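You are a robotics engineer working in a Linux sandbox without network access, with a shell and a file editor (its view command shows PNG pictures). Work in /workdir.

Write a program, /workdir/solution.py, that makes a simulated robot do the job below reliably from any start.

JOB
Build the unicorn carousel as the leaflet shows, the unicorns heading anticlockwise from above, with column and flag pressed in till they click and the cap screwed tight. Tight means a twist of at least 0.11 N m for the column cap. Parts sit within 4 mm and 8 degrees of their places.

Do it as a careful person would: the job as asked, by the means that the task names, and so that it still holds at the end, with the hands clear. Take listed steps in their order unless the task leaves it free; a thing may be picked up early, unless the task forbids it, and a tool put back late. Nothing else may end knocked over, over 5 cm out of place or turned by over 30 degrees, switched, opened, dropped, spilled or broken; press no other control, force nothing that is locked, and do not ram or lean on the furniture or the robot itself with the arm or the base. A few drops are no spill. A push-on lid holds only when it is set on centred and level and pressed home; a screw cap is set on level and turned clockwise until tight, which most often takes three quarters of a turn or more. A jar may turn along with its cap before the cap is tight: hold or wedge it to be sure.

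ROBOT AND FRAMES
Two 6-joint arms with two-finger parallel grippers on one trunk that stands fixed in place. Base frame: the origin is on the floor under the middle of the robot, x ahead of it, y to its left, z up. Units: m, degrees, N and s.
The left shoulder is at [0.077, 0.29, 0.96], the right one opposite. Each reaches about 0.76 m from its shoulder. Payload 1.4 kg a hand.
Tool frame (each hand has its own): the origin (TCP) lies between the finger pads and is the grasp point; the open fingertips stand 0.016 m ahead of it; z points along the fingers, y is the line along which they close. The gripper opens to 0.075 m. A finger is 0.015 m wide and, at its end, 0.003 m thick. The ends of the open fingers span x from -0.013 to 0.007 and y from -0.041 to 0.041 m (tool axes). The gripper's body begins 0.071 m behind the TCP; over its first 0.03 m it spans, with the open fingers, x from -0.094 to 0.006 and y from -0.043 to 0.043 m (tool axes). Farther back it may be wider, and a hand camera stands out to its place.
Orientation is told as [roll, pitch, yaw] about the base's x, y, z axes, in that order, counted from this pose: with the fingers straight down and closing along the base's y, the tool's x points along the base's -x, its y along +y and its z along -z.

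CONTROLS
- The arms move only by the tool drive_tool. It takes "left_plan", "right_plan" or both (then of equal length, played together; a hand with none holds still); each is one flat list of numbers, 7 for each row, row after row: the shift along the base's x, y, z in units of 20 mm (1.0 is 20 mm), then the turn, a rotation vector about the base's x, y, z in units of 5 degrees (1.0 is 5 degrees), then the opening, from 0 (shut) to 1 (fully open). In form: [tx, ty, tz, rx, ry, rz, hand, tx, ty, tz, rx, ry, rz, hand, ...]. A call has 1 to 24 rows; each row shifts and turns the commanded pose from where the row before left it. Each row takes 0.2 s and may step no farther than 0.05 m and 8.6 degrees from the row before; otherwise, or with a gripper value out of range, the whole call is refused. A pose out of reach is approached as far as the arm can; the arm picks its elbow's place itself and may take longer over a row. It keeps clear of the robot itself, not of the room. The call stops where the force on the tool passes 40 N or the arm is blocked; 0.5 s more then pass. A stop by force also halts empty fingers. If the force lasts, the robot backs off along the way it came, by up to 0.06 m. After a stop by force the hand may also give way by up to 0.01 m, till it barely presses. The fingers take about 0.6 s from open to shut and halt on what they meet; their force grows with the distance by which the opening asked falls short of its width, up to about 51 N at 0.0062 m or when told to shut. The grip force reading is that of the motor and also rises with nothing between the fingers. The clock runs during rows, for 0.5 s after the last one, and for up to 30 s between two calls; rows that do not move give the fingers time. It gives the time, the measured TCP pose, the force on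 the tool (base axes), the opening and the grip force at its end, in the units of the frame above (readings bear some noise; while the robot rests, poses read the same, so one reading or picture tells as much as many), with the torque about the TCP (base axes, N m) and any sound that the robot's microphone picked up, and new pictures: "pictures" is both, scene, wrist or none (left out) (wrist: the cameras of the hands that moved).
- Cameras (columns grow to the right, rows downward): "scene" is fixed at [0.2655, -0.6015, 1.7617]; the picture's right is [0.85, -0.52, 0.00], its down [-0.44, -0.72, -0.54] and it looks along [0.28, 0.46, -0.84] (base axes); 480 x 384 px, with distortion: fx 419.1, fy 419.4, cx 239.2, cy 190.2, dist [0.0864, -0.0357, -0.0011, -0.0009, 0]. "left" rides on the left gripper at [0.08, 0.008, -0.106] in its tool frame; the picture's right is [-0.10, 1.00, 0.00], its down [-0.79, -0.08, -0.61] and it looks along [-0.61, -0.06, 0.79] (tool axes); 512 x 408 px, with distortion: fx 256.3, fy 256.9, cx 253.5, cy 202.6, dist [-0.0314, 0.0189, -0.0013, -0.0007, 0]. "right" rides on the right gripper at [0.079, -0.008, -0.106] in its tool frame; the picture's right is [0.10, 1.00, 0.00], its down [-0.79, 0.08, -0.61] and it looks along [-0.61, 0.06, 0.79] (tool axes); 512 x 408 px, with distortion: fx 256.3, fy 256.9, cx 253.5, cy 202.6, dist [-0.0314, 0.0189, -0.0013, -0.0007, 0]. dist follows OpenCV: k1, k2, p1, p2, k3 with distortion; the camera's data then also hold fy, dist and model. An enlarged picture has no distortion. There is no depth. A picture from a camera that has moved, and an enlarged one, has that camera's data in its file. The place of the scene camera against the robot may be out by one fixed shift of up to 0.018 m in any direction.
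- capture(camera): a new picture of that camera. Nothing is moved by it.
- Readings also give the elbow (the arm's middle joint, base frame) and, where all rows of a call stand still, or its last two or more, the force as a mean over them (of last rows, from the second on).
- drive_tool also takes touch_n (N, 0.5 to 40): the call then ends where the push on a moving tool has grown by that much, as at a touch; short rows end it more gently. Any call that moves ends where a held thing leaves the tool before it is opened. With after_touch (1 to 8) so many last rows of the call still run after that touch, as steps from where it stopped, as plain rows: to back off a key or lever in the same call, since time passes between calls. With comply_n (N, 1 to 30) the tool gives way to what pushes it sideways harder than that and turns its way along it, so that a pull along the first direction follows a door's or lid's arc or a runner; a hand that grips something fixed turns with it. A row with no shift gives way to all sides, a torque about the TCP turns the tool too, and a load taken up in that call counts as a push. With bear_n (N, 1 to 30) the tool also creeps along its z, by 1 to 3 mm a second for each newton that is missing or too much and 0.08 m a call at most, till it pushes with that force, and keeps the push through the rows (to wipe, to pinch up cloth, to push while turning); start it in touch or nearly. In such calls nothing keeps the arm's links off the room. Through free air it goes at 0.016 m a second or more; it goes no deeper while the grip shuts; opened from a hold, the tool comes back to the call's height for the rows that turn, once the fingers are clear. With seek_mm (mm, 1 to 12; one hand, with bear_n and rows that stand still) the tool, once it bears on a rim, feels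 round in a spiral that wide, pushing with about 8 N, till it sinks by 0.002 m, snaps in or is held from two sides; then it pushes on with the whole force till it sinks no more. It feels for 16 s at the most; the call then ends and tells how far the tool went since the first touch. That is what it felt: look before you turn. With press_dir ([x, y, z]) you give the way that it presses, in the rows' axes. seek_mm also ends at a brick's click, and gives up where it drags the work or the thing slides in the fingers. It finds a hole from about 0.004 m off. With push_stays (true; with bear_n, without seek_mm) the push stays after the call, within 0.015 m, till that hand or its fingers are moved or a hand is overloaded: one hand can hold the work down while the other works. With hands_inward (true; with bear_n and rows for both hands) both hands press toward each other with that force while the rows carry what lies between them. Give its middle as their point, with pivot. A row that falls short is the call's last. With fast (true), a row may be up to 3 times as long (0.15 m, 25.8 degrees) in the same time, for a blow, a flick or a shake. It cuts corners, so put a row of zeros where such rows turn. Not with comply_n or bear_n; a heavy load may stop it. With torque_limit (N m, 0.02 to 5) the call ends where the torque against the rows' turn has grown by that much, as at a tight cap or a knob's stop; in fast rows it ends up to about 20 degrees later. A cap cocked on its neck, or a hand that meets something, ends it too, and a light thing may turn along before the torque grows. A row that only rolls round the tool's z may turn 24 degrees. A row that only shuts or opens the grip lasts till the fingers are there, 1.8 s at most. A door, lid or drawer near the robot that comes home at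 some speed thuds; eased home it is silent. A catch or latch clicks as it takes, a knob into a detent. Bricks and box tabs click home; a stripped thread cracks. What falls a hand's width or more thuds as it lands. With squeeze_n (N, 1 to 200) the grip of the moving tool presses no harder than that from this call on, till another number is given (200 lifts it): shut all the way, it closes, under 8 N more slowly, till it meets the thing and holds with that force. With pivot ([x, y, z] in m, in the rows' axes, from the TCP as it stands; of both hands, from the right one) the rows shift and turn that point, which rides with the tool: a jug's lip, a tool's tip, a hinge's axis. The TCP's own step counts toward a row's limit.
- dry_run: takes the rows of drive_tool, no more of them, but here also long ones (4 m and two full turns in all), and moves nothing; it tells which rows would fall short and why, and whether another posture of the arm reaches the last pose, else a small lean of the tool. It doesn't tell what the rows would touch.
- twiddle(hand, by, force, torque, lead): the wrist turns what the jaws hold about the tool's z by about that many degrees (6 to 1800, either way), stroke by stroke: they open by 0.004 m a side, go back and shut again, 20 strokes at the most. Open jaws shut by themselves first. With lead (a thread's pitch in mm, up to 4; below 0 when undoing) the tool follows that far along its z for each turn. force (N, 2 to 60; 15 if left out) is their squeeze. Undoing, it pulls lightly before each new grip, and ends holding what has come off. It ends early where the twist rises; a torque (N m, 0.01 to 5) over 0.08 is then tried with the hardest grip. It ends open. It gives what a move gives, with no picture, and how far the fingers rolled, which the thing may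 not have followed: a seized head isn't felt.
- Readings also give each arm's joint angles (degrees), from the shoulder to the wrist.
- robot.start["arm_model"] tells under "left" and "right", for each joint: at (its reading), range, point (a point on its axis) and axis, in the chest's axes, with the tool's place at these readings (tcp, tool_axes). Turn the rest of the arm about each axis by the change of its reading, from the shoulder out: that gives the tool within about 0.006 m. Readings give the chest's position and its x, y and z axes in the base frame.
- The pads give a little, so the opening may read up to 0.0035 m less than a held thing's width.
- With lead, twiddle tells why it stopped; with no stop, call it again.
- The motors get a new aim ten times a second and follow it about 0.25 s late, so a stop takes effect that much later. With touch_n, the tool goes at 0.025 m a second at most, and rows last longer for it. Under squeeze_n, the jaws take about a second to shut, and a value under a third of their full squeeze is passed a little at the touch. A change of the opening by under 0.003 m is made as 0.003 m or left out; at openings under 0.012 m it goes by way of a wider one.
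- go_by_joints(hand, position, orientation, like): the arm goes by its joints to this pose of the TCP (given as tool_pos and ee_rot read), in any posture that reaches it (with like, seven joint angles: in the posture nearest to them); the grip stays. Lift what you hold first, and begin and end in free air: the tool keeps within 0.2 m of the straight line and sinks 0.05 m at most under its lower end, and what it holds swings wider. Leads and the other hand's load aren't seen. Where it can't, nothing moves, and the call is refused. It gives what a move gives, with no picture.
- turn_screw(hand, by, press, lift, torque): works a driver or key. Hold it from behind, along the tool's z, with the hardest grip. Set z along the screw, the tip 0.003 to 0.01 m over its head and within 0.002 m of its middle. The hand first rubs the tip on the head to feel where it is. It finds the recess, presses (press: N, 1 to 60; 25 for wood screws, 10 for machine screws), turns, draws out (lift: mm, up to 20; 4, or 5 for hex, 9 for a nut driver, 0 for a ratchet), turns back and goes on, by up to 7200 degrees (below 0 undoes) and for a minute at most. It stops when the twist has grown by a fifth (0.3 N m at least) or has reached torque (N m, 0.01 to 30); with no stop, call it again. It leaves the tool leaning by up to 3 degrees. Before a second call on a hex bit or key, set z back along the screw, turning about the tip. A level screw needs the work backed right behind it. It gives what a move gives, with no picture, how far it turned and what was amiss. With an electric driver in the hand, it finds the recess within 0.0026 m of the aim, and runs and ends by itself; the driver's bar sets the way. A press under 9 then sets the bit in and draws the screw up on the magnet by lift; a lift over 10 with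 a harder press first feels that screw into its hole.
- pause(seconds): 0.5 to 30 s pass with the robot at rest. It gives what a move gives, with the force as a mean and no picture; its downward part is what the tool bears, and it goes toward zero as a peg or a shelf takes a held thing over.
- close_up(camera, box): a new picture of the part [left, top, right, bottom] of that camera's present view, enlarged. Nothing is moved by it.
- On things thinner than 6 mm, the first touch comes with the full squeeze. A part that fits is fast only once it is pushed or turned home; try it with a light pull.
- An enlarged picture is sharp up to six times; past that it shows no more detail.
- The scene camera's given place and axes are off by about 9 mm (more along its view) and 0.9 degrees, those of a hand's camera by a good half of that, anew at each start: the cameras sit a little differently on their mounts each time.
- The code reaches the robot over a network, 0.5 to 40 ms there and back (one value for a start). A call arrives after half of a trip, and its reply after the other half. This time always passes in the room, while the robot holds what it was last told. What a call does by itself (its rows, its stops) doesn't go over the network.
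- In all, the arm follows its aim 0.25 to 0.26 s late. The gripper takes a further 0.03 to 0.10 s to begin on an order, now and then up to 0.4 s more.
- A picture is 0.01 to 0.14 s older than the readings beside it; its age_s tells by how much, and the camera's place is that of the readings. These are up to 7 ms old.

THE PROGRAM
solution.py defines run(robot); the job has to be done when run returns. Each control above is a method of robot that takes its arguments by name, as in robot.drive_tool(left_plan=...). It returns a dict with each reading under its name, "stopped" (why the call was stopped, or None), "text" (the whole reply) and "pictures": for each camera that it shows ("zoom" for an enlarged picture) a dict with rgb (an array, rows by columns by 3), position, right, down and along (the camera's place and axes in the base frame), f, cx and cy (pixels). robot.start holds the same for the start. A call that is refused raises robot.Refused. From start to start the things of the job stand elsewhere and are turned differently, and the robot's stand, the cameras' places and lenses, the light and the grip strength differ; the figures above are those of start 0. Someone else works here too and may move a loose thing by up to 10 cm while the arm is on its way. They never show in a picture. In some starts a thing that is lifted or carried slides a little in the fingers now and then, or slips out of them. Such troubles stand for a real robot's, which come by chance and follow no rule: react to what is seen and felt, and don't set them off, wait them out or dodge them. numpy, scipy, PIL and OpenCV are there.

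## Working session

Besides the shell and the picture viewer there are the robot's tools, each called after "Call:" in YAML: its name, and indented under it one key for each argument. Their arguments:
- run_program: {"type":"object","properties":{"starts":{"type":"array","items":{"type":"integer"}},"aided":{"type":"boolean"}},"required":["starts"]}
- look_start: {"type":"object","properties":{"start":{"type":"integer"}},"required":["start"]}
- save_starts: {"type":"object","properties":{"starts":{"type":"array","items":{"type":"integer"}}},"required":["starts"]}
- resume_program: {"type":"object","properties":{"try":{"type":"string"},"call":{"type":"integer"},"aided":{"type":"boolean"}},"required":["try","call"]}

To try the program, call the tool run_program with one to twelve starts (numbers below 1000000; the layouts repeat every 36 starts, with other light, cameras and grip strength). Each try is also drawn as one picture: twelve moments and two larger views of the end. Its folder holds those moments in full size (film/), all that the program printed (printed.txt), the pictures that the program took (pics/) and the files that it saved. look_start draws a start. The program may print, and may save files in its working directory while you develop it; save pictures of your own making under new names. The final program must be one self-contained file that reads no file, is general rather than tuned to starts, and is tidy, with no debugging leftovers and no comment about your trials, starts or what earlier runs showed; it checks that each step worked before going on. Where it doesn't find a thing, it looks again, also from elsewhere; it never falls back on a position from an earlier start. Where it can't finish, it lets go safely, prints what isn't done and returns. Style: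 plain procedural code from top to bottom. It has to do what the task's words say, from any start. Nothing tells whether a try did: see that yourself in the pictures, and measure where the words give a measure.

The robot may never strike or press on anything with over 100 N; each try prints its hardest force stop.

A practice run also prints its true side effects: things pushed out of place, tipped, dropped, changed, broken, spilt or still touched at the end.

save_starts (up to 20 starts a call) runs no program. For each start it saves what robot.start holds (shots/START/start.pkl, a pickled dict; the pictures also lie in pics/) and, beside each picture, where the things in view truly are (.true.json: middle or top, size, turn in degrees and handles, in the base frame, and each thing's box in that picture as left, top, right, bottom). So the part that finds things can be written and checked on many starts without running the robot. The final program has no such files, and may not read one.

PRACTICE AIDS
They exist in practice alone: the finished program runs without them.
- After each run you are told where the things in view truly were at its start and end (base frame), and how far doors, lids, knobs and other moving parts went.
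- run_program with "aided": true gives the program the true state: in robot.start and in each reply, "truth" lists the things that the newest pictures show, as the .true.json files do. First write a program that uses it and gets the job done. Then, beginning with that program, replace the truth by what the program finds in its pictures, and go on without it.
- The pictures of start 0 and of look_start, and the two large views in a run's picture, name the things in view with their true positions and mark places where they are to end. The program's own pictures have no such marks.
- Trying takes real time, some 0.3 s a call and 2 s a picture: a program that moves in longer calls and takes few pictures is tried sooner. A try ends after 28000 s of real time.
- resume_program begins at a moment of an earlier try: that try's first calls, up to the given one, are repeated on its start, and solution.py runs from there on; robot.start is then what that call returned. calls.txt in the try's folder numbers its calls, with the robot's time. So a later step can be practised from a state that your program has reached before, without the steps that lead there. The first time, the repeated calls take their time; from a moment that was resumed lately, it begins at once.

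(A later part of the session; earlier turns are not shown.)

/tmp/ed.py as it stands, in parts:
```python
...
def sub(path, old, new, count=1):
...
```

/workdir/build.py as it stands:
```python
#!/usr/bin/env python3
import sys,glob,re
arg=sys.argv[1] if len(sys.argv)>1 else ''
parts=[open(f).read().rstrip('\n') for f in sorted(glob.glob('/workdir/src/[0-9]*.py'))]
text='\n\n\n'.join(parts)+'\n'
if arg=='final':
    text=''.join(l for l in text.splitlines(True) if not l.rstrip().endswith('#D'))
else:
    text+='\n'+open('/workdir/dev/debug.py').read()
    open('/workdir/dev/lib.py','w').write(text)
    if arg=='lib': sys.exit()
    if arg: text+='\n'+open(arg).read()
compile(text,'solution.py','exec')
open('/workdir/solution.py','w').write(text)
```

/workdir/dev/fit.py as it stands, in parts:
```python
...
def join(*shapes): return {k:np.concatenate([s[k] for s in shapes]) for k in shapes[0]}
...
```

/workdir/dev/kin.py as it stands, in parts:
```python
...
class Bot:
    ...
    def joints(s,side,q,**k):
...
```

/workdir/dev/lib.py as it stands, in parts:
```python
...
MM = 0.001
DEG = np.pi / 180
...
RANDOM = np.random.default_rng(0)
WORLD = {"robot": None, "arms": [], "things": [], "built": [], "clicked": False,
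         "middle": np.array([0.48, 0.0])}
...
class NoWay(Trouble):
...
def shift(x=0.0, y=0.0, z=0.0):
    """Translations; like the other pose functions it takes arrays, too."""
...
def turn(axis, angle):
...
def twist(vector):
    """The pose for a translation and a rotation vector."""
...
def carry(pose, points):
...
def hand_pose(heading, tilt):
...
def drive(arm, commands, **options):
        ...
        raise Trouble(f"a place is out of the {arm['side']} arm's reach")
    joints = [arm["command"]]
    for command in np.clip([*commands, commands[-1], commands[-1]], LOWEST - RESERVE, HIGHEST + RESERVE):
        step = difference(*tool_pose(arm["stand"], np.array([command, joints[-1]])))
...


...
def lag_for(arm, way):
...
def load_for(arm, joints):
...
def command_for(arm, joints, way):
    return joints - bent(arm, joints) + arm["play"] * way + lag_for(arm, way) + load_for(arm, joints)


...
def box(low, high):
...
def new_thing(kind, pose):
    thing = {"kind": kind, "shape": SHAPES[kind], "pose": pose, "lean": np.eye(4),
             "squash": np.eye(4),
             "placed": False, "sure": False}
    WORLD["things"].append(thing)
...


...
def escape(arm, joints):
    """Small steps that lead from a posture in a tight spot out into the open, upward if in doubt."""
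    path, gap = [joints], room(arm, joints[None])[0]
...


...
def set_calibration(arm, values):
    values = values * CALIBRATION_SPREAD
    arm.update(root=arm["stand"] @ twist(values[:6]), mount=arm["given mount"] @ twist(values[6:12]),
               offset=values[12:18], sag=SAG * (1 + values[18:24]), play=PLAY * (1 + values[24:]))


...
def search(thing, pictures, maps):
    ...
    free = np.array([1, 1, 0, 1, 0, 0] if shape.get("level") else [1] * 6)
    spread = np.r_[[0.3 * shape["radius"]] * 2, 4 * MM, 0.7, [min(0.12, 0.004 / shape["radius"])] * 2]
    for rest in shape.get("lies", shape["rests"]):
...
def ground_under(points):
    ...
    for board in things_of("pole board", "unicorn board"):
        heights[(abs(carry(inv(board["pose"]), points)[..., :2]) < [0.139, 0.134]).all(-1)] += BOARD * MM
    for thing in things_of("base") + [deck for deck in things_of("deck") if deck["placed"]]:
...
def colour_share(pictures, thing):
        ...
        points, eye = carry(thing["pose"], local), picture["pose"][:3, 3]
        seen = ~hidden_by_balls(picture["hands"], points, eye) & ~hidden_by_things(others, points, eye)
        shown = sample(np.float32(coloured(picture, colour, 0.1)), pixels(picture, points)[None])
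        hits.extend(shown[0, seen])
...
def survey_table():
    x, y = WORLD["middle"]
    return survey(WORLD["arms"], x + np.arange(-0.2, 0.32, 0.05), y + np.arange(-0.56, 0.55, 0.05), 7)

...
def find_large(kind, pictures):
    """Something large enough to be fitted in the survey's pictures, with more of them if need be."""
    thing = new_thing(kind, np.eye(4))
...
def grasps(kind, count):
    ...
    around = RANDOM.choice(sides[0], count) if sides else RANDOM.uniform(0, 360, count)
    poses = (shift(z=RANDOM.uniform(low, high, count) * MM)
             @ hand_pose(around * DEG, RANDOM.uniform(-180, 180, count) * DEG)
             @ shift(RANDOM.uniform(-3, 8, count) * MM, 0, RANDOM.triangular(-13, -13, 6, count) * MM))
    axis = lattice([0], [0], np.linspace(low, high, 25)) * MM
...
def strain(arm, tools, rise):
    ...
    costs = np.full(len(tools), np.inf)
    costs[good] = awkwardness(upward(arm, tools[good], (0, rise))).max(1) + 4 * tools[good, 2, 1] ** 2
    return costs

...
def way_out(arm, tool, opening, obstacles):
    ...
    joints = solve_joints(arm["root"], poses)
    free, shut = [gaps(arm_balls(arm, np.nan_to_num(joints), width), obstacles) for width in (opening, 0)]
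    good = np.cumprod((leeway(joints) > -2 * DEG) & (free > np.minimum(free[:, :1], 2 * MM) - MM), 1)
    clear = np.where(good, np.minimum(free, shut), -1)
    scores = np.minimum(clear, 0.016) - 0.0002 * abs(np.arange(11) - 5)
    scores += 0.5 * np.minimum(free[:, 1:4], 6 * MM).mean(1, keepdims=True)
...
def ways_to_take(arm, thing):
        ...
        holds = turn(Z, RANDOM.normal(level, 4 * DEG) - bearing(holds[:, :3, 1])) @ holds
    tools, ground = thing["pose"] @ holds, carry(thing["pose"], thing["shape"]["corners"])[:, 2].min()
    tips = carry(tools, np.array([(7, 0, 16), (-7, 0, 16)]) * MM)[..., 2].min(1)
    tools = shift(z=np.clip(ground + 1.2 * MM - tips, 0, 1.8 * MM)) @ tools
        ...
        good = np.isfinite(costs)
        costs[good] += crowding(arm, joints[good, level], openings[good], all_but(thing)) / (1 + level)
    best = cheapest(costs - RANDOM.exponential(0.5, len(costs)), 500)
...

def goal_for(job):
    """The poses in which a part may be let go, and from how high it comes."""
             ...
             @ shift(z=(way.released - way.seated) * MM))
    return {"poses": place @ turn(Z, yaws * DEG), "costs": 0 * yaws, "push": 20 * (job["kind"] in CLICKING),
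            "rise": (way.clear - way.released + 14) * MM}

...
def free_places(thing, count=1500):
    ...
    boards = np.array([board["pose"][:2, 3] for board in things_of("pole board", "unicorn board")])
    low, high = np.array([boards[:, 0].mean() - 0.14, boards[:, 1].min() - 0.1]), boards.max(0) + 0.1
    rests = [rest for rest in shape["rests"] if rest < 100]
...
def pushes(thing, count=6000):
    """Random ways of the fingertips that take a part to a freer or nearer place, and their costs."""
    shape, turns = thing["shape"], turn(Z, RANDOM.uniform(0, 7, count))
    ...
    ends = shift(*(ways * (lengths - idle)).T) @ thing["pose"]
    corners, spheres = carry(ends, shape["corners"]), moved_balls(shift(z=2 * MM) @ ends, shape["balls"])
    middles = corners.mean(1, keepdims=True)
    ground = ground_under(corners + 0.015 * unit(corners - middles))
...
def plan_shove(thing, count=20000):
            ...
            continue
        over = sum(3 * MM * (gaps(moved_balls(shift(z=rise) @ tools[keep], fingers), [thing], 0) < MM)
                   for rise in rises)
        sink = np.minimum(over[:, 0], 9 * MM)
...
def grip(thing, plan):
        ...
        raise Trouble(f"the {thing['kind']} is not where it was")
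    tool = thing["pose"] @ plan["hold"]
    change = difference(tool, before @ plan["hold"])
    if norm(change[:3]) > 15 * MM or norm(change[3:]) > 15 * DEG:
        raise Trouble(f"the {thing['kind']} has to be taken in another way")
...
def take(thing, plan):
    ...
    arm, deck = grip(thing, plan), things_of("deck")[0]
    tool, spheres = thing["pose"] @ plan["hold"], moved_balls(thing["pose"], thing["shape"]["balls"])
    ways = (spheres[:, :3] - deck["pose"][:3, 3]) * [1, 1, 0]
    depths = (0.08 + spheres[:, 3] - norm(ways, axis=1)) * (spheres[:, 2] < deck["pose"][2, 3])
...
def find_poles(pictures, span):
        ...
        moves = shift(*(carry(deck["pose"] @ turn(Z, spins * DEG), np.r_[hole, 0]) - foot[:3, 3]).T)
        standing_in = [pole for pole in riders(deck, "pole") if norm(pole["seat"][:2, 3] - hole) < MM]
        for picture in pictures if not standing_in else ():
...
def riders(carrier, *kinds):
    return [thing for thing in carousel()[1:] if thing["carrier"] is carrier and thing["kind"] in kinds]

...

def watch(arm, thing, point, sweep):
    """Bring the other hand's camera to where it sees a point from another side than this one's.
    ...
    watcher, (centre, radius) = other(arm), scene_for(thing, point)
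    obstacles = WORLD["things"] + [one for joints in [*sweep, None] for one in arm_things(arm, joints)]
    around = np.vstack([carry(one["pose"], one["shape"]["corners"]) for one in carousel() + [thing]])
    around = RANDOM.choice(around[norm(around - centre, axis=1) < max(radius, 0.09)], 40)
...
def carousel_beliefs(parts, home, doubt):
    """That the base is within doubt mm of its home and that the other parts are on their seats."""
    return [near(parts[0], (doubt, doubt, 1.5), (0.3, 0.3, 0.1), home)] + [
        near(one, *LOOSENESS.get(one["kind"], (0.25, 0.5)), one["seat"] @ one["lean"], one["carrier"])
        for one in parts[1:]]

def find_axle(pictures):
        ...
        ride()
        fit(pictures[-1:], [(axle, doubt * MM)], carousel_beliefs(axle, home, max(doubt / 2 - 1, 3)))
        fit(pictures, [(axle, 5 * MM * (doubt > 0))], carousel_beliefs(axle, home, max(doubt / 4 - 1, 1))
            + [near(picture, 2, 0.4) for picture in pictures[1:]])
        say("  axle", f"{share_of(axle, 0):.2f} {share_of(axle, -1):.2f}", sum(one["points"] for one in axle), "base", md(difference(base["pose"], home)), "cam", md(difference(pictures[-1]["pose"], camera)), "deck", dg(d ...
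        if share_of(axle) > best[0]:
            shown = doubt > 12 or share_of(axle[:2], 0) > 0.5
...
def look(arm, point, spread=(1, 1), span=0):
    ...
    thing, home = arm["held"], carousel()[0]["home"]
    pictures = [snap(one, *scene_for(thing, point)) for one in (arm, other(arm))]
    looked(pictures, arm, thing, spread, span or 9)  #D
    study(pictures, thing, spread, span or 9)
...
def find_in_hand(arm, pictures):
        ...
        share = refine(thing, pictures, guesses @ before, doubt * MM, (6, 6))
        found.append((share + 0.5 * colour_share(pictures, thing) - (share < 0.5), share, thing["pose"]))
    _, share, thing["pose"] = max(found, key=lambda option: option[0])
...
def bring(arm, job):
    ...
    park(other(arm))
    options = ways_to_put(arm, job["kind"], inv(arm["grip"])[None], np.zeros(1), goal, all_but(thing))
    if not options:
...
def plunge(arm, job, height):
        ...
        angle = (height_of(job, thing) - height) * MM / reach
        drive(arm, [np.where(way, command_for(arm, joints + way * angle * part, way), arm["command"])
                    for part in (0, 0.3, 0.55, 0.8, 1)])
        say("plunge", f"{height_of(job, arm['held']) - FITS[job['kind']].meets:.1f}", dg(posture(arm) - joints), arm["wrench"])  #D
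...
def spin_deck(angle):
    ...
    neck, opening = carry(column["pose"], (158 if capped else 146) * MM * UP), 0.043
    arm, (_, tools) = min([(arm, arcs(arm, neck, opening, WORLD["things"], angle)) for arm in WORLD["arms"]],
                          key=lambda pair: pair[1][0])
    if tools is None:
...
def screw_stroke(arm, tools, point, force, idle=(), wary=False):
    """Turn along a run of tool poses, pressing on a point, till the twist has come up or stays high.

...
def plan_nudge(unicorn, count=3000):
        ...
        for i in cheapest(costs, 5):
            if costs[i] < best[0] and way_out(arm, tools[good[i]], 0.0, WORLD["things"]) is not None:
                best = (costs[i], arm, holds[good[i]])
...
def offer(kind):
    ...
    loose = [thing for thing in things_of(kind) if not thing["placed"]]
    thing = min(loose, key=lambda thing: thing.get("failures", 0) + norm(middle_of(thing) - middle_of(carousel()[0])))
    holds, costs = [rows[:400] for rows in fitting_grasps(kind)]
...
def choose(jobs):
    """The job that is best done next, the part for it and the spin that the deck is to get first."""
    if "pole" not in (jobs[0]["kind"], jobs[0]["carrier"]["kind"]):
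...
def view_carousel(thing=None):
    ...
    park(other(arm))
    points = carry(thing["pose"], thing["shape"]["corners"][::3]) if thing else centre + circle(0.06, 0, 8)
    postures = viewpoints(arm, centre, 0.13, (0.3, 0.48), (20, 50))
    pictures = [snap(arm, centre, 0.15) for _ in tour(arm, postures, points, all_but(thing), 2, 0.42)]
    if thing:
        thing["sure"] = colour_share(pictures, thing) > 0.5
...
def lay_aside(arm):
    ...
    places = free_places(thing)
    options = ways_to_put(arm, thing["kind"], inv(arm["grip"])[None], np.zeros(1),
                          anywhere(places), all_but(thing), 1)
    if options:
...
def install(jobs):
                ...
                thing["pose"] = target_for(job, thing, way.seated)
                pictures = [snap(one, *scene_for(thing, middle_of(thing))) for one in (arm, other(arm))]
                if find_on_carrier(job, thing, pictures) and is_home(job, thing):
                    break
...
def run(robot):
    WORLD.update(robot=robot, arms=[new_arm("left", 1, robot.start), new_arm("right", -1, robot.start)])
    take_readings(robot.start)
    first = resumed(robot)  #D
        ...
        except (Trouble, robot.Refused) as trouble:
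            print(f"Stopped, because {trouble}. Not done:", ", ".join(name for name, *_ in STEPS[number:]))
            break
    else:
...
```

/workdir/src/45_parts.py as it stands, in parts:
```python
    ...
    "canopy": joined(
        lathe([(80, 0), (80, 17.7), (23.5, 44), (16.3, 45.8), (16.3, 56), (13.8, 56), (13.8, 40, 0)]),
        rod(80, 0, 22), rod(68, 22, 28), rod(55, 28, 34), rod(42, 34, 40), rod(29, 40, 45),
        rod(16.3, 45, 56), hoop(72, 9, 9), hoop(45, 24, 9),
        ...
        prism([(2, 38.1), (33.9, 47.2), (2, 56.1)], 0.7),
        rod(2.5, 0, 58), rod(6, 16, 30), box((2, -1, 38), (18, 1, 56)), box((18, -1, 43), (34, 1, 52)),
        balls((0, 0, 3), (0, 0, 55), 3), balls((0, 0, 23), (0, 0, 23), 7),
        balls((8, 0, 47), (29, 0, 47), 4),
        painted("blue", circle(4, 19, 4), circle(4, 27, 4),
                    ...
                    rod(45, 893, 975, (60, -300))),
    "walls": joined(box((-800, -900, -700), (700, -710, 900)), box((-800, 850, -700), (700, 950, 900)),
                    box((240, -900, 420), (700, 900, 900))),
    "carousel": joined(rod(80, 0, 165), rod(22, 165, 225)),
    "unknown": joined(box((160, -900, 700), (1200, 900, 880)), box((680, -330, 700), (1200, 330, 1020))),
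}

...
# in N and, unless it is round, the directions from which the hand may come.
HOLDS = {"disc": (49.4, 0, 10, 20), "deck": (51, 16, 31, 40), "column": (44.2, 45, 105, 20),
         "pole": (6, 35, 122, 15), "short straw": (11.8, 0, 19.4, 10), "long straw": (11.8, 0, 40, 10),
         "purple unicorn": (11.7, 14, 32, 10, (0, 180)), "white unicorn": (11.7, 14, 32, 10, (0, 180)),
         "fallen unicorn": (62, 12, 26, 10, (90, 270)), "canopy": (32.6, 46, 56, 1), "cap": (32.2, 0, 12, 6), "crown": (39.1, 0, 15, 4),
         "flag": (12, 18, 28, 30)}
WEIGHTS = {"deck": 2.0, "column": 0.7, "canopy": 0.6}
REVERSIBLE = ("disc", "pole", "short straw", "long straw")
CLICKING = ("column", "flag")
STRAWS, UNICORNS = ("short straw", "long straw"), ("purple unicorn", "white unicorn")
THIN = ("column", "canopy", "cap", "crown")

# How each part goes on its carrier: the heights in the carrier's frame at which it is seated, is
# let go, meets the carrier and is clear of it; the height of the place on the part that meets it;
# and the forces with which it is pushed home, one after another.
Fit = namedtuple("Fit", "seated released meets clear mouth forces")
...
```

```bash
cd /workdir && grep -n "failures" src/*.py | cut -c1-60; cat > /tmp/e6.py <<'EOF'
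import sys; sys.path.insert(0,'dev')
from ed import *
def S(f,a,b): sub([p for p in __import__('glob').glob('src/*.py') if p.startswith('src/'+f)][0],a,b)
S('30','''    joints = [arm["command"]]
    for command in np.clip([*commands, commands[-1], commands[-1]], LOWEST - RESERVE, HIGHEST + RESERVE):''','''    joints, commands = [arm["command"]], [*commands, commands[-1], commands[-1]]
    for command in np.clip(commands, LOWEST - RESERVE, HIGHEST + RESERVE):''')
S('30','''    return joints - bent(arm, joints) + arm["play"] * way + lag_for(arm, way) + load_for(arm, joints)''','''    lead = arm["play"] * way + lag_for(arm, way) + load_for(arm, joints)
    return joints - bent(arm, joints) + lead''')
S('45','''(16.3, 56), (13.8, 56), (13.8, 40, 0)]),''','''(16.3, 56), (13.8, 56),
               (13.8, 40, 0)]),''')
S('45','''        rod(2.5, 0, 58), rod(6, 16, 30), box((2, -1, 38), (18, 1, 56)), box((18, -1, 43), (34, 1, 52)),
''','''        rod(2.5, 0, 58), rod(6, 16, 30),
        box((2, -1, 38), (18, 1, 56)), box((18, -1, 43), (34, 1, 52)),
''')
S('45','''    "walls": joined(box((-800, -900, -700), (700, -710, 900)), box((-800, 850, -700), (700, 950, 900)),
''','''    "walls": joined(box((-800, -900, -700), (700, -710, 900)),
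                    box((-800, 850, -700), (700, 950, 900)),
''')
S('45','''(1200, 900, 880)), box((680''','''(1200, 900, 880)),
                      box((680''')
s=open('src/45_parts.py').read();i=s.index('HOLDS = {');j=s.index('WEIGHTS')
open('src/45_parts.py','w').write(s[:i]+'''HOLDS = {"disc": (49.4, 0, 10, 20),
         "deck": (51, 16, 31, 40),
         "column": (44.2, 45, 105, 20),
         "pole": (6, 35, 122, 15),
         "short straw": (11.8, 0, 19.4, 10),
         "long straw": (11.8, 0, 40, 10),
         "purple unicorn": (11.7, 14, 32, 10, (0, 180)),
         "white unicorn": (11.7, 14, 32, 10, (0, 180)),
         "fallen unicorn": (62, 12, 26, 10, (90, 270)),
         "canopy": (32.6, 46, 56, 1),
         "cap": (32.2, 0, 12, 6),
         "crown": (39.1, 0, 15, 4),
         "flag": (12, 18, 28, 30)}
'''+s[j:])
S('50','''"""Small steps that lead from a posture in a tight spot out into the open, upward if in doubt."""''','''"""Small steps from a posture in a tight spot out into the open, upward if in doubt."""''')
S('65','''    arm.update(root=arm["stand"] @ twist(values[:6]), mount=arm["given mount"] @ twist(values[6:12]),
               offset=values[12:18], sag=SAG * (1 + values[18:24]), play=PLAY * (1 + values[24:]))''','''    arm.update(root=arm["stand"] @ twist(values[:6]),
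               mount=arm["given mount"] @ twist(values[6:12]),
               offset=values[12:18], sag=SAG * (1 + values[18:24]), play=PLAY * (1 + values[24:]))''')
S('70','''    spread = np.r_[[0.3 * shape["radius"]] * 2, 4 * MM, 0.7, [min(0.12, 0.004 / shape["radius"])] * 2]''','''    tilt = min(0.12, 0.004 / shape["radius"])
    spread = np.r_[[0.3 * shape["radius"]] * 2, 4 * MM, 0.7, tilt, tilt]''')
S('70','''        heights[(abs(carry(inv(board["pose"]), points)[..., :2]) < [0.139, 0.134]).all(-1)] += BOARD * MM''','''        over = (abs(carry(inv(board["pose"]), points)[..., :2]) < [0.139, 0.134]).all(-1)
        heights[over] += BOARD * MM''')
S('70','''        seen = ~hidden_by_balls(picture["hands"], points, eye) & ~hidden_by_things(others, points, eye)
''','''        seen = ~(hidden_by_balls(picture["hands"], points, eye)
                 | hidden_by_things(others, points, eye))
''')
S('70','''    return survey(WORLD["arms"], x + np.arange(-0.2, 0.32, 0.05), y + np.arange(-0.56, 0.55, 0.05), 7)''','''    xs, ys = x + np.arange(-0.2, 0.32, 0.05), y + np.arange(-0.56, 0.55, 0.05)
    return survey(WORLD["arms"], xs, ys, 7)''')
S('70','''"""Something large enough to be fitted in the survey's pictures, with more of them if need be."""''','''"""Find something large in the survey's pictures, and in more of them if need be."""''')
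S('75','''    poses = (shift(z=RANDOM.uniform(low, high, count) * MM)
             @ hand_pose(around * DEG, RANDOM.uniform(-180, 180, count) * DEG)
             @ shift(RANDOM.uniform(-3, 8, count) * MM, 0, RANDOM.triangular(-13, -13, 6, count) * MM))''','''    aside, depth = RANDOM.uniform(-3, 8, count), RANDOM.triangular(-13, -13, 6, count)
    poses = (shift(z=RANDOM.uniform(low, high, count) * MM)
             @ hand_pose(around * DEG, RANDOM.uniform(-180, 180, count) * DEG)
             @ shift(aside * MM, 0, depth * MM))''')
S('75','''    costs[good] = awkwardness(upward(arm, tools[good], (0, rise))).max(1) + 4 * tools[good, 2, 1] ** 2
    return costs''','''    costs[good] = awkwardness(upward(arm, tools[good], (0, rise))).max(1)
    return costs + 4 * tools[:, 2, 1] ** 2''')
S('75','''    free, shut = [gaps(arm_balls(arm, np.nan_to_num(joints), width), obstacles) for width in (opening, 0)]
    good = np.cumprod((leeway(joints) > -2 * DEG) & (free > np.minimum(free[:, :1], 2 * MM) - MM), 1)
    clear = np.where(good, np.minimum(free, shut), -1)''','''    free, shut = [gaps(arm_balls(arm, np.nan_to_num(joints), width), obstacles)
                  for width in (opening, 0)]
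    good = (leeway(joints) > -2 * DEG) & (free > np.minimum(free[:, :1], 2 * MM) - MM)
    clear = np.where(np.cumprod(good, 1), np.minimum(free, shut), -1)''')
S('75','''    tools, ground = thing["pose"] @ holds, carry(thing["pose"], thing["shape"]["corners"])[:, 2].min()
''','''    tools = thing["pose"] @ holds
    ground = carry(thing["pose"], thing["shape"]["corners"])[:, 2].min()
''')
S('75','''        costs[good] += crowding(arm, joints[good, level], openings[good], all_but(thing)) / (1 + level)''','''        crowds = crowding(arm, joints[good, level], openings[good], all_but(thing))
        costs[good] += crowds / (1 + level)''')
S('75','''    return {"poses": place @ turn(Z, yaws * DEG), "costs": 0 * yaws, "push": 20 * (job["kind"] in CLICKING),
            "rise": (way.clear - way.released + 14) * MM}''','''    return {"poses": place @ turn(Z, yaws * DEG), "costs": 0 * yaws,
            "push": 20 * (job["kind"] in CLICKING), "rise": (way.clear - way.released + 14) * MM}''')
S('75','''    low, high = np.array([boards[:, 0].mean() - 0.14, boards[:, 1].min() - 0.1]), boards.max(0) + 0.1''','''    low, high = (boards[:, 0].mean() - 0.14, boards[:, 1].min() - 0.1), boards.max(0) + 0.1''')
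S('75','''"""Random ways of the fingertips that take a part to a freer or nearer place, and their costs."""''','''"""Random ways of the fingertips that push a part to a freer or nearer place, with costs."""''')
S('75','''    corners, spheres = carry(ends, shape["corners"]), moved_balls(shift(z=2 * MM) @ ends, shape["balls"])
''','''    corners = carry(ends, shape["corners"])
    spheres = moved_balls(shift(z=2 * MM) @ ends, shape["balls"])
''')
S('75','''        over = sum(3 * MM * (gaps(moved_balls(shift(z=rise) @ tools[keep], fingers), [thing], 0) < MM)
                   for rise in rises)''','''        over = sum(gaps(moved_balls(shift(z=rise) @ tools[keep], fingers), [thing], 0) < MM
                   for rise in rises) * 3 * MM''')
S('80','''    tool, spheres = thing["pose"] @ plan["hold"], moved_balls(thing["pose"], thing["shape"]["balls"])
''','''    tool = thing["pose"] @ plan["hold"]
    spheres = moved_balls(thing["pose"], thing["shape"]["balls"])
''')
S('80','''        standing_in = [pole for pole in riders(deck, "pole") if norm(pole["seat"][:2, 3] - hole) < MM]''','''        standing_in = [one for one in riders(deck, "pole") if norm(one["seat"][:2, 3] - hole) < MM]''')
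S('80','''    return [thing for thing in carousel()[1:] if thing["carrier"] is carrier and thing["kind"] in kinds]''','''    return [one for one in WORLD["built"] if one["carrier"] is carrier and one["kind"] in kinds]''')
S('80','''    obstacles = WORLD["things"] + [one for joints in [*sweep, None] for one in arm_things(arm, joints)]
    around = np.vstack([carry(one["pose"], one["shape"]["corners"]) for one in carousel() + [thing]])''','''    obstacles = sum([arm_things(arm, joints) for joints in [*sweep, None]], WORLD["things"])
    around = np.vstack([carry(one["pose"], one["shape"]["corners"])
                        for one in carousel() + [thing]])''')
S('80','''    return [near(parts[0], (doubt, doubt, 1.5), (0.3, 0.3, 0.1), home)] + [
        near(one, *LOOSENESS.get(one["kind"], (0.25, 0.5)), one["seat"] @ one["lean"], one["carrier"])
        for one in parts[1:]]''','''    beliefs = [near(parts[0], (doubt, doubt, 1.5), (0.3, 0.3, 0.1), home)]
    for part in parts[1:]:
        looseness = LOOSENESS.get(part["kind"], (0.25, 0.5))
        beliefs.append(near(part, *looseness, part["seat"] @ part["lean"], part["carrier"]))
    return beliefs''')
S('80','''        fit(pictures[-1:], [(axle, doubt * MM)], carousel_beliefs(axle, home, max(doubt / 2 - 1, 3)))
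        fit(pictures, [(axle, 5 * MM * (doubt > 0))], carousel_beliefs(axle, home, max(doubt / 4 - 1, 1))
            + [near(picture, 2, 0.4) for picture in pictures[1:]])''','''        fit(pictures[-1:], [(axle, doubt * MM)],
            carousel_beliefs(axle, home, max(doubt / 2 - 1, 3)))
        fit(pictures, [(axle, 5 * MM * (doubt > 0))],
            carousel_beliefs(axle, home, max(doubt / 4 - 1, 1))
            + [near(picture, 2, 0.4) for picture in pictures[1:]])''')
S('80','''        found.append((share + 0.5 * colour_share(pictures, thing) - (share < 0.5), share, thing["pose"]))''','''        worth = share + 0.5 * colour_share(pictures, thing) - (share < 0.5)
        found.append((worth, share, thing["pose"]))''')
S('80','''    options = ways_to_put(arm, job["kind"], inv(arm["grip"])[None], np.zeros(1), goal, all_but(thing))''','''    options = ways_on(arm, goal)''')
S('90','''    options = ways_to_put(arm, thing["kind"], inv(arm["grip"])[None], np.zeros(1),
                          anywhere(places), all_but(thing), 1)''','''    options = ways_on(arm, anywhere(places))''')
S('75','''def goal_for(job):''','''def ways_on(arm, goal):
    """The same for the part that a hand holds, with the grasp that it has."""
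    thing, holds = arm["held"], inv(arm["grip"])[None]
    return ways_to_put(arm, thing["kind"], holds, np.zeros(1), goal, all_but(thing))


def goal_for(job):''')
S('80','''        drive(arm, [np.where(way, command_for(arm, joints + way * angle * part, way), arm["command"])
                    for part in (0, 0.3, 0.55, 0.8, 1)])''','''        rows = [command_for(arm, joints + way * angle * part, way)
                for part in (0, 0.3, 0.55, 0.8, 1)]
        drive(arm, np.where(way, rows, arm["command"]))''')
S('85','''    arm, (_, tools) = min([(arm, arcs(arm, neck, opening, WORLD["things"], angle)) for arm in WORLD["arms"]],
                          key=lambda pair: pair[1][0])''','''    options = [(*arcs(arm, neck, opening, WORLD["things"], angle), arm) for arm in WORLD["arms"]]
    _, tools, arm = min(options, key=lambda option: option[0])''')
S('85','''"""Turn along a run of tool poses, pressing on a point, till the twist has come up or stays high.''','''"""Turn along a run of tool poses, pressing on a point, till the twist is up or stays high.''')
S('87','''            if costs[i] < best[0] and way_out(arm, tools[good[i]], 0.0, WORLD["things"]) is not None:''','''            if costs[i] < best[0] and way_out(arm, tools[good[i]], 0, WORLD["things"]) is not None:''')
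S('90','''key=lambda thing: thing.get("failures", 0) + norm(middle_of(thing) - middle_of(carousel()[0])))''','''key=lambda thing: norm(middle_of(thing) - middle_of(carousel()[0])))''')
S('90','''"""The job that is best done next, the part for it and the spin that the deck is to get first."""''','''"""The job that is best done next, the part for it and the spin that the deck needs first."""''')
S('90','''    points = carry(thing["pose"], thing["shape"]["corners"][::3]) if thing else centre + circle(0.06, 0, 8)
''','''    points = (carry(thing["pose"], thing["shape"]["corners"][::3]) if thing
              else centre + circle(0.06, 0, 8))
''')
S('90','''    pictures = [snap(arm, centre, 0.15) for _ in tour(arm, postures, points, all_but(thing), 2, 0.42)]''','''    pictures = [snap(arm, centre, 0.15)
                for _ in tour(arm, postures, points, all_but(thing), 2, 0.42)]''')
S('90','''                pictures = [snap(one, *scene_for(thing, middle_of(thing))) for one in (arm, other(arm))]
''','''                pictures = both_views(arm, thing, middle_of(thing))
''')
S('80','''    pictures = [snap(one, *scene_for(thing, point)) for one in (arm, other(arm))]
''','''    pictures = both_views(arm, thing, point)
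''')
S('80','''def watch(arm, thing, point, sweep):''','''def both_views(arm, thing, point):
    return [snap(one, *scene_for(thing, point)) for one in (arm, other(arm))]


def watch(arm, thing, point, sweep):''')
S('99','''    WORLD.update(robot=robot, arms=[new_arm("left", 1, robot.start), new_arm("right", -1, robot.start)])
''','''    arms = [new_arm("left", 1, robot.start), new_arm("right", -1, robot.start)]
    WORLD.update(robot=robot, arms=arms)
''')
S('99','''            print(f"Stopped, because {trouble}. Not done:", ", ".join(name for name, *_ in STEPS[number:]))
''','''            left = ", ".join(name for name, *_ in STEPS[number:])
            print(f"Stopped, because {trouble}. Not done: {left}.")
''')
S('40','''    thing = {"kind": kind, "shape": SHAPES[kind], "pose": pose, "lean": np.eye(4),
             "squash": np.eye(4),
             "placed": False, "sure": False}''','''    thing = {"kind": kind, "shape": SHAPES[kind], "pose": pose, "lean": np.eye(4),
             "squash": np.eye(4), "placed": False, "sure": False}''')
EOF
python3 /tmp/e6.py && ./build.py lib && for f in src/*.py; do grep -nv '#D$' $f | awk -F: -v f=$f '{l=substr($0,index($0,":")+1); if (length(l)>100) print f":"$1":"l}'; done; cat src/20_arm.py; ./py o22.py | tail -4
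```

```text
src/90_steps.py:14:    thing = min(loose, key=lambda thing: 
# ------------------------------------------------------------------------------------ arm model

JOINT_AXES = (Z, Y, Y, Y, X, Z)
JOINT_STEPS = [shift(*step) for step in [
    (0, 0, 0), (0.02, 0, 0), (0, 0, 0.264), (-0.06, 0, 0.245), (0, 0, 0.074), (0, 0, 0)]]
TOOL_STEP = np.array([0.044, 0.0, 0.1663])
LOWEST = np.array([-143, -80, 26, -83, -83, -113]) * DEG
HIGHEST = np.array([143, 112, 165, 83, 83, 113]) * DEG
RESERVE = 4.6 * DEG                                                 # left beyond these ranges
LINK_MASSES = [(1, 1.4, (0, 0, 0.13)), (2, 1.0, (-0.05, 0, 0.12)), (3, 0.45, (0, 0, 0.05)),
               (4, 0.35, (0, 0, 0.02)), (5, 0.65, (0, 0, 0.07))]
STIFFNESS = np.array([80, 80, 80, 20, 10, 10])                      # N m per radian
FRICTION = np.array([0.35, 1.1, 0.7, 0.75, 0.5, 0.55]) * DEG        # lag behind the command
SCATTER = np.array([0.1, 0.18, 0.16, 0.15, 0.16, 0.15]) * DEG       # of where a joint stops
SAG = np.array([0, 0.05, 0, 0.35, 0.9, 0]) * DEG                    # per N m, unseen by the motors
PLAY = np.array([0.16, 0.05, 0.03, 0.04, 0.08, 0.07]) * DEG
JAW = 0.075


def link_frames(root, joints):
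    """The frames of the six links and of the tool."""
    frames = [root]
    for i, axis in enumerate(JOINT_AXES):
        frames.append(frames[-1] @ JOINT_STEPS[i] @ turn(axis, joints[..., i]))
    return np.stack(frames[1:] + [frames[-1] @ shift(*TOOL_STEP)], -3)


def tool_pose(root, joints):
    return link_frames(root, joints)[..., 6, :, :]


def solve_joints(root, tool):
    """Joint angles for tool poses; NaN where they are out of reach."""
    wrist = inv(root) @ tool @ shift(*-TOOL_STEP)
    swing = bearing(wrist[..., :3, 3])
    flat = turn(Z, -swing) @ wrist
    pitch = wrapped(np.arctan2(flat[..., 0, 2], flat[..., 2, 2]) - np.pi / 2) + np.pi / 2
    out = flat[..., 0, 3] - 0.02 - 0.074 * np.sin(pitch)
    high = flat[..., 2, 3] - 0.074 * np.cos(pitch)
    upper, fore = 0.264, np.hypot(0.06, 0.245)
    cosine = (out ** 2 + high ** 2 - upper ** 2 - fore ** 2) / (2 * upper * fore)
    bend = np.arccos(np.where(abs(cosine) <= 1, cosine, np.nan))
    shoulder = np.arctan2(out, high) - np.arctan2(fore * np.sin(bend), upper + fore * cosine)
    elbow = bend + np.arctan2(0.06, 0.245)
    return np.stack([swing, shoulder, elbow, pitch - shoulder - elbow,
                     np.arcsin(np.clip(-flat[..., 1, 2], -1, 1)),
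                     np.arctan2(flat[..., 1, 0], flat[..., 1, 1])], -1)


def leeway(joints):
    """How far the joints are from the ends of their ranges; negative if out of reach."""
    return np.nan_to_num(np.minimum(joints - LOWEST, HIGHEST - joints), nan=-1).min(-1)


def jacobian(frames, point):
    """How a point that rides on the tool shifts and turns with each joint."""
    axes = np.stack([frames[..., i, :3, axis] for i, axis in enumerate(JOINT_AXES)], -2)
    shifts = np.cross(axes, point[..., None, :] - frames[..., :6, :3, 3])
    return np.swapaxes(np.concatenate([shifts, axes], -1), -1, -2)


def weight_torques(joints):
    frames = link_frames(np.eye(4), joints)
    return sum(-9.81 * mass * jacobian(frames, carry(frames[..., link, :, :], centre))[..., 2, :]
               * (np.arange(6) <= link) for link, mass, centre in LINK_MASSES)


def bent(arm, joints):
    """By how much the links stand off from what the motors read."""
    return arm["offset"] + arm["sag"] * weight_torques(joints)


def posture(arm):
    return arm["read"] + bent(arm, arm["read"]) - arm["play"] * arm["slack"]


def tool_now(arm):
    return tool_pose(arm["root"], posture(arm))


def other(arm):
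    return next(one for one in WORLD["arms"] if one is not arm)


def read_tool(reply, side):
    pose = shift(*reply[side + "_tool_pos"])
    pose[:3, :3] = Rotation.from_euler("xyz", reply[side + "_ee_rot"], degrees=True).as_matrix()
    return pose @ turn(Y, np.pi)


def read_joints(arm, reply):
    """The motors' angles, refined by the tool pose, which is told with more digits."""
    told, flip = np.array(reply[arm["side"] + "_joint angles"]), -arm["sign"]
    joints = np.array([flip * told[0], told[1], told[3], told[4],
                       flip * (told[5] - 90), flip * told[6]]) * DEG
    frames = link_frames(arm["stand"], joints)
    scale = np.repeat([0.1 * MM, 0.1 * DEG, 0.1 * DEG, 0.1 * DEG], 3)
    matrix = np.r_[jacobian(frames, frames[6, :3, 3]), np.eye(6)] / scale[:, None]
    error = np.r_[difference(read_tool(reply, arm["side"]), frames[6]), np.zeros(6)] / scale
    return joints + np.linalg.lstsq(matrix, error, rcond=None)[0]


def new_arm(side, sign, start):
    picture = start["pictures"][side]
    camera = standing(picture["position"], picture["along"], picture["right"])
    mount = inv(read_tool(start, side)) @ camera
    stand = shift(0.06, 0.3 * sign, 0.96)
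    arm = {"side": side, "sign": sign, "stand": stand, "root": stand, "mount": mount,
           "given mount": mount, "offset": np.zeros(6), "sag": SAG, "play": PLAY,
           "slack": np.zeros(6), "lag": np.array([-FRICTION, FRICTION]), "opening": JAW,
           "width": JAW, "held": None, "grip": np.eye(4), "grey": np.full(3, 125, np.float32),
           "lens": {key: picture[key] for key in ("f", "cx", "cy")},
           "size": np.array(picture["rgb"].shape[1::-1])}
    arm["read"] = read_joints(arm, start)
    arm["command"] = arm["read"].copy()
    return arm
left 0 [] 0 [] []
right 500 [0.26 0.22 0.34] 16 [np.float64(1.1), np.float64(1.1), np.float64(1.9)] [True, True, True, True, True, True, True, True]
plan pole right 1.4
True
```

```bash
cd /workdir && ./build.py && rm -rf runs/0[0-5][0-9]_*/fit runs/0[0-5][0-9]_*/pics; du -sh runs
```

```text
4.2G	runs
```

Call:
run_program:
  starts: [18,19,2,4,11,15]

```text
start 18: the program ran to its end; ended at 3213 s after 1464 calls; force stops 1, the hardest at 40 N; side effects: none; picture: runs/069_start18/film.png
truly, at the start (base frame, m): carousel base middle [0.359, -0.103, 0.763], turned -87.0 degrees; bearing disc middle [0.234, -0.237, 0.745], turned 13.0 degrees; carousel deck middle [0.459, -0.549, 0.763], turned 78.0 degrees; carousel pole middle [0.327, -0.327, 0.811], turned -90.0 degrees; long straw middle [0.254, -0.513, 0.769], turned 34.0 degrees; foam unicorn middle [0.286, 0.291, 0.779], turned 180.0 degrees; carousel pole middle [0.327, -0.377, 0.811], turned -90.0 degrees; short straw middle [0.204, -0.108, 0.749], turned 19.0 degrees; foam unicorn middle [0.286, 0.241, 0.779], turned 180.0 degrees; carousel pole middle [0.327, -0.427, 0.811], turned -90.0 degrees; long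 straw middle [0.227, -0.469, 0.745], turned -92.0 degrees; foam unicorn middle [0.286, 0.191, 0.779], turned 180.0 degrees; carousel pole middle [0.327, -0.477, 0.811], turned -90.0 degrees; short straw middle [0.413, -0.198, 0.749], turned -96.0 degrees; foam unicorn middle [0.285, 0.141, 0.779], turned 180.0 degrees; striped canopy middle [0.452, 0.316, 0.776], turned -21.0 degrees
truly, at the end (base frame, m): carousel base middle [0.357, -0.102, 0.763], turned -87.0 degrees; bearing disc middle [0.357, -0.102, 0.767], turned -114.0 degrees; carousel deck middle [0.357, -0.102, 0.787], turned 143.0 degrees; carousel pole middle [0.312, -0.069, 0.837], turned -120.0 degrees; foam unicorn middle [0.402, -0.135, 0.843], turned 52.0 degrees; short straw middle [0.323, -0.147, 0.796], turned 88.0 degrees; foam unicorn middle [0.427, -0.35, 0.779], turned -164.0 degrees; foam unicorn middle [0.311, -0.069, 0.843], turned -127.0 degrees; carousel pole middle [0.402, -0.136, 0.837], turned 78.0 degrees; short straw middle [0.39, -0.058, 0.796], turned 167.0 degrees; foam unicorn middle [0.324, -0.147, 0.822], turned -36.0 degrees; striped canopy middle [0.453, 0.316, 0.776], turned -21.0 degrees; roof crown middle [0.493, -0.124, 0.752], turned -40.0 degrees; striped column middle [0.357, -0.102, 0.869], turned -105.0 degrees; column cap middle [0.512, -0.015, 0.751], turned -29.0 degrees; roof flag middle [0.411, 0.115, 0.754], turned 3.0 degrees
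Stopped, because the hand is not holding the purple unicorn properly. Not done: the unicorns, the canopy, the cap, screwing the cap tight, checking the unicorns' headings, the crown, the flag, checking the headings again.

start 19: the program ran to its end; ended at 2483 s after 1388 calls; force stops 0; side effects: none; picture: runs/069_start19/film.png
truly, at the start (base frame, m): carousel base middle [0.561, -0.001, 0.763], turned -92.0 degrees; bearing disc middle [0.419, 0.052, 0.745], turned 13.0 degrees; carousel deck middle [0.687, -0.393, 0.764], turned 159.0 degrees; carousel pole middle [0.488, -0.225, 0.811], turned -92.0 degrees; long straw middle [0.674, -0.227, 0.769], turned 45.0 degrees; foam unicorn middle [0.458, 0.408, 0.779], turned -174.0 degrees; carousel pole middle [0.486, -0.275, 0.811], turned -92.0 degrees; short straw middle [0.45, -0.388, 0.758], turned -63.0 degrees; foam unicorn middle [0.463, 0.358, 0.779], turned -174.0 degrees; carousel pole middle [0.484, -0.325, 0.811], turned -92.0 degrees; long straw middle [0.355, -0.098, 0.76], turned -127.0 degrees; foam unicorn middle [0.468, 0.309, 0.779], turned -174.0 degrees; carousel pole middle [0.482, -0.375, 0.811], turned -92.0 degrees; short straw middle [0.491, -0.416, 0.758], turned -116.0 degrees; foam unicorn middle [0.474, 0.259, 0.779], turned -174.0 degrees; striped canopy middle [0.625, 0.403, 0.777], turned -12.0 degrees
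truly, at the end (base frame, m): carousel base middle [0.57, -0.001, 0.763], turned -95.0 degrees; bearing disc middle [0.57, -0.001, 0.767], turned -73.0 degrees; carousel deck middle [0.57, -0.001, 0.787], turned 164.0 degrees; carousel pole middle [0.516, 0.014, 0.837], turned -90.0 degrees; long straw middle [0.555, -0.055, 0.807], turned 99.0 degrees; foam unicorn middle [0.584, 0.053, 0.843], turned 165.0 degrees; carousel pole middle [0.555, -0.055, 0.837], turned -72.0 degrees; short straw middle [0.516, 0.014, 0.796], turned -23.0 degrees; foam unicorn middle [0.623, -0.016, 0.822], turned 75.0 degrees; carousel pole middle [0.585, 0.053, 0.837], turned -91.0 degrees; long straw middle [0.585, 0.053, 0.807], turned -87.0 degrees; foam unicorn middle [0.556, -0.056, 0.843], turned -20.0 degrees; foam unicorn middle [0.516, 0.013, 0.822], turned -104.0 degrees; striped canopy middle [0.57, -0.002, 0.909], turned -93.0 degrees; roof crown middle [0.57, -0.002, 0.937], turned -132.0 degrees; striped column middle [0.57, -0.001, 0.869], turned -127.0 degrees
The carousel is built.

start 2: the program ran to its end; ended at 2562 s after 1206 calls; force stops 0; side effects: none; picture: runs/069_start2/film.png
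truly, at the start (base frame, m): carousel base middle [0.52, -0.035, 0.763], turned -87.0 degrees; bearing disc middle [0.347, -0.318, 0.754], turned 87.0 degrees; carousel deck middle [0.591, -0.415, 0.764], turned -108.0 degrees; carousel pole middle [0.424, -0.299, 0.811], turned -87.0 degrees; long straw middle [0.464, -0.149, 0.76], turned -148.0 degrees; foam unicorn middle [0.394, 0.35, 0.779], turned 180.0 degrees; carousel pole middle [0.427, -0.349, 0.811], turned -87.0 degrees; short straw middle [0.298, -0.117, 0.749], turned 7.0 degrees; foam unicorn middle [0.394, 0.3, 0.779], turned -180.0 degrees; carousel pole middle [0.429, -0.399, 0.811], turned -87.0 degrees; long straw middle [0.452, -0.294, 0.769], turned 161.0 degrees; foam unicorn middle [0.394, 0.25, 0.779], turned -180.0 degrees; carousel pole middle [0.431, -0.449, 0.811], turned -87.0 degrees; short straw middle [0.351, -0.19, 0.749], turned -18.0 degrees; foam unicorn middle [0.394, 0.2, 0.779], turned -180.0 degrees; striped canopy middle [0.579, 0.383, 0.774], turned -114.0 degrees
truly, at the end (base frame, m): carousel base middle [0.527, -0.054, 0.763], turned -83.0 degrees; carousel deck middle [0.527, -0.054, 0.787], turned 51.0 degrees; carousel pole middle [0.508, -0.178, 0.743], turned -143.0 degrees; long straw middle [0.484, -0.018, 0.807], turned -60.0 degrees; foam unicorn middle [0.332, 0.049, 0.746], turned 103.0 degrees; carousel pole middle [0.491, -0.097, 0.837], turned 68.0 degrees; short straw middle [0.562, -0.011, 0.796], turned 23.0 degrees; foam unicorn middle [0.562, -0.011, 0.822], turned 141.0 degrees; carousel pole middle [0.562, -0.011, 0.837], turned 127.0 degrees; long straw middle [0.604, -0.09, 0.745], turned -104.0 degrees; foam unicorn middle [0.483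, -0.019, 0.843], turned -128.0 degrees; short straw middle [0.491, -0.097, 0.796], turned 85.0 degrees; foam unicorn middle [0.492, -0.098, 0.822], turned -38.0 degrees; striped canopy middle [0.58, 0.383, 0.774], turned -114.0 degrees; roof crown middle [0.633, 0.044, 0.752], turned -62.0 degrees; striped column middle [0.527, -0.054, 0.869], turned 62.0 degrees
Stopped, because the hand is not holding the fallen unicorn properly. Not done: the unicorns, the canopy, the cap, screwing the cap tight, checking the unicorns' headings, the crown, the flag, checking the headings again.

start 4: the program ran to its end; ended at 2889 s after 1463 calls; force stops 0; side effects: none; picture: runs/069_start4/film.png
truly, at the start (base frame, m): carousel base middle [0.495, 0.124, 0.763], turned -85.0 degrees; bearing disc middle [0.742, -0.152, 0.745], turned -168.0 degrees; carousel deck middle [0.525, -0.244, 0.764], turned -93.0 degrees; carousel pole middle [0.414, -0.118, 0.811], turned -93.0 degrees; long straw middle [0.359, 0.144, 0.76], turned -171.0 degrees; foam unicorn middle [0.394, 0.5, 0.779], turned 180.0 degrees; carousel pole middle [0.412, -0.168, 0.811], turned -93.0 degrees; short straw middle [0.636, -0.035, 0.749], turned 151.0 degrees; foam unicorn middle [0.394, 0.45, 0.779], turned -180.0 degrees; carousel pole middle [0.409, -0.218, 0.811], turned -93.0 degrees; long straw middle [0.586, 0.057, 0.76], turned 111.0 degrees; foam unicorn middle [0.394, 0.4, 0.779], turned -180.0 degrees; carousel pole middle [0.407, -0.268, 0.811], turned -93.0 degrees; short straw middle [0.337, -0.349, 0.749], turned -16.0 degrees; foam unicorn middle [0.394, 0.35, 0.779], turned -180.0 degrees; striped canopy middle [0.573, 0.363, 0.777], turned -76.0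 degrees
truly, at the end (base frame, m): carousel base middle [0.498, 0.125, 0.763], turned -86.0 degrees; bearing disc middle [0.498, 0.125, 0.767], turned 145.0 degrees; carousel deck middle [0.498, 0.125, 0.787], turned 124.0 degrees; carousel pole middle [0.467, 0.171, 0.837], turned -161.0 degrees; long straw middle [0.545, 0.156, 0.807], turned 51.0 degrees; foam unicorn middle [0.544, 0.157, 0.843], turned 127.0 degrees; carousel pole middle [0.53, 0.078, 0.837], turned 169.0 degrees; short straw middle [0.467, 0.171, 0.796], turned 41.0 degrees; foam unicorn middle [0.466, 0.17, 0.822], turned -149.0 degrees; carousel pole middle [0.545, 0.156, 0.837], turned -131.0 degrees; long straw middle [0.452, 0.093, 0.807], turned -73.0 degrees; foam unicorn middle [0.453, 0.092, 0.843], turned -53.0 degrees; carousel pole middle [0.452, 0.094, 0.837], turned -131.0 degrees; foam unicorn middle [0.53, 0.079, 0.822], turned 35.0 degrees; striped canopy middle [0.498, 0.125, 0.909], turned -66.0 degrees; roof crown middle [0.498, 0.125, 0.937], turned -46.0 degrees
The carousel is built.

start 11: the program ran to its end; ended at 2313 s after 1193 calls; force stops 0; side effects: none; picture: runs/069_start11/film.png
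truly, at the start (base frame, m): carousel base middle [0.408, 0.065, 0.763], turned -105.0 degrees; bearing disc middle [0.536, -0.108, 0.752], turned -8.0 degrees; carousel deck middle [0.526, -0.37, 0.764], turned 115.0 degrees; carousel pole middle [0.377, -0.177, 0.811], turned -90.0 degrees; long straw middle [0.51, -0.034, 0.76], turned 149.0 degrees; foam unicorn middle [0.363, 0.432, 0.779], turned -180.0 degrees; carousel pole middle [0.377, -0.227, 0.811], turned -90.0 degrees; short straw middle [0.251, -0.051, 0.749], turned 99.0 degrees; foam unicorn middle [0.363, 0.382, 0.779], turned -180.0 degrees; carousel pole middle [0.377, -0.277, 0.811], turned -90.0 degrees; long straw middle [0.338, -0.086, 0.76], turned -161.0 degrees; foam unicorn middle [0.363, 0.332, 0.779], turned -180.0 degrees; carousel pole middle [0.377, -0.327, 0.811], turned -90.0 degrees; short straw middle [0.385, -0.405, 0.749], turned 79.0 degrees; foam unicorn middle [0.364, 0.282, 0.779], turned -180.0 degrees; striped canopy middle [0.565, 0.391, 0.777], turned 158.0 degrees
truly, at the end (base frame, m): carousel base middle [0.407, 0.066, 0.763], turned -105.0 degrees; bearing disc middle [0.407, 0.065, 0.767], turned -26.0 degrees; carousel deck middle [0.407, 0.065, 0.787], turned -164.0 degrees; carousel pole middle [0.422, 0.012, 0.837], turned 68.0 degrees; long straw middle [0.353, 0.05, 0.807], turned -145.0 degrees; foam unicorn middle [0.509, 0.233, 0.755], turned 161.0 degrees; carousel pole middle [0.461, 0.081, 0.837], turned 93.0 degrees; short straw middle [0.422, 0.012, 0.796], turned 178.0 degrees; foam unicorn middle [0.363, 0.381, 0.779], turned -180.0 degrees; carousel pole middle [0.353, 0.05, 0.837], turned 61.0 degrees; long straw middle [0.46, 0.081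, 0.807], turned -24.0 degrees; foam unicorn middle [0.353, 0.049, 0.843], turned -72.0 degrees; carousel pole middle [0.391, 0.119, 0.837], turned -33.0 degrees; foam unicorn middle [0.391, 0.119, 0.822], turned -161.0 degrees; striped canopy middle [0.565, 0.391, 0.777], turned 158.0 degrees; roof crown middle [0.28, 0.275, 0.752], turned -98.0 degrees
Stopped, because the hand is not holding the fallen unicorn properly. Not done: the unicorns, the canopy, the cap, screwing the cap tight, checking the unicorns' headings, the crown, the flag, checking the headings again.

start 15: the program ran to its end; ended at 2632 s after 1411 calls; force stops 0; side effects: none; picture: runs/069_start15/film.png
truly, at the start (base frame, m): carousel base middle [0.37, 0.115, 0.763], turned -97.0 degrees; bearing disc middle [0.218, -0.126, 0.745], turned 125.0 degrees; carousel deck middle [0.478, -0.298, 0.764], turned -173.0 degrees; carousel pole middle [0.352, -0.088, 0.811], turned -94.0 degrees; long straw middle [0.349, -0.417, 0.76], turned -133.0 degrees; foam unicorn middle [0.294, 0.5, 0.779], turned 180.0 degrees; carousel pole middle [0.349, -0.138, 0.811], turned -94.0 degrees; short straw middle [0.246, 0.065, 0.749], turned -123.0 degrees; foam unicorn middle [0.294, 0.45, 0.779], turned -180.0 degrees; carousel pole middle [0.346, -0.188, 0.811], turned -94.0 degrees; long straw middle [0.331, -0.046, 0.769], turned -139.0 degrees; foam unicorn middle [0.294, 0.4, 0.779], turned -180.0 degrees; carousel pole middle [0.343, -0.237, 0.811], turned -94.0 degrees; short straw middle [0.478, -0.154, 0.758], turned -113.0 degrees; foam unicorn middle [0.294, 0.35, 0.779], turned -180.0 degrees; striped canopy middle [0.449, 0.544, 0.776], turned -172.0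 degrees
truly, at the end (base frame, m): carousel base middle [0.378, 0.118, 0.763], turned -100.0 degrees; carousel deck middle [0.379, 0.118, 0.787], turned 53.0 degrees; carousel pole middle [0.423, 0.084, 0.837], turned 101.0 degrees; long straw middle [0.334, 0.151, 0.807], turned 110.0 degrees; foam unicorn middle [0.334, 0.151, 0.843], turned -126.0 degrees; carousel pole middle [0.334, 0.152, 0.837], turned -118.0 degrees; short straw middle [0.412, 0.162, 0.796], turned -143.0 degrees; foam unicorn middle [0.345, 0.073, 0.822], turned -37.0 degrees; carousel pole middle [0.412, 0.163, 0.837], turned -134.0 degrees; long straw middle [0.423, 0.084, 0.807], turned 176.0 degrees; foam unicorn middle [0.423, 0.085, 0.843], turned 55.0 degrees; carousel pole middle [0.345, 0.073, 0.837], turned 98.0 degrees; short straw middle [0.345, 0.074, 0.796], turned 120.0 degrees; foam unicorn middle [0.412, 0.163, 0.822], turned 145.0 degrees; striped canopy middle [0.379, 0.118, 0.909], turned 132.0 degrees; roof crown middle [0.379, 0.118, 0.937], turned 11.0 degrees
The carousel is built.
```

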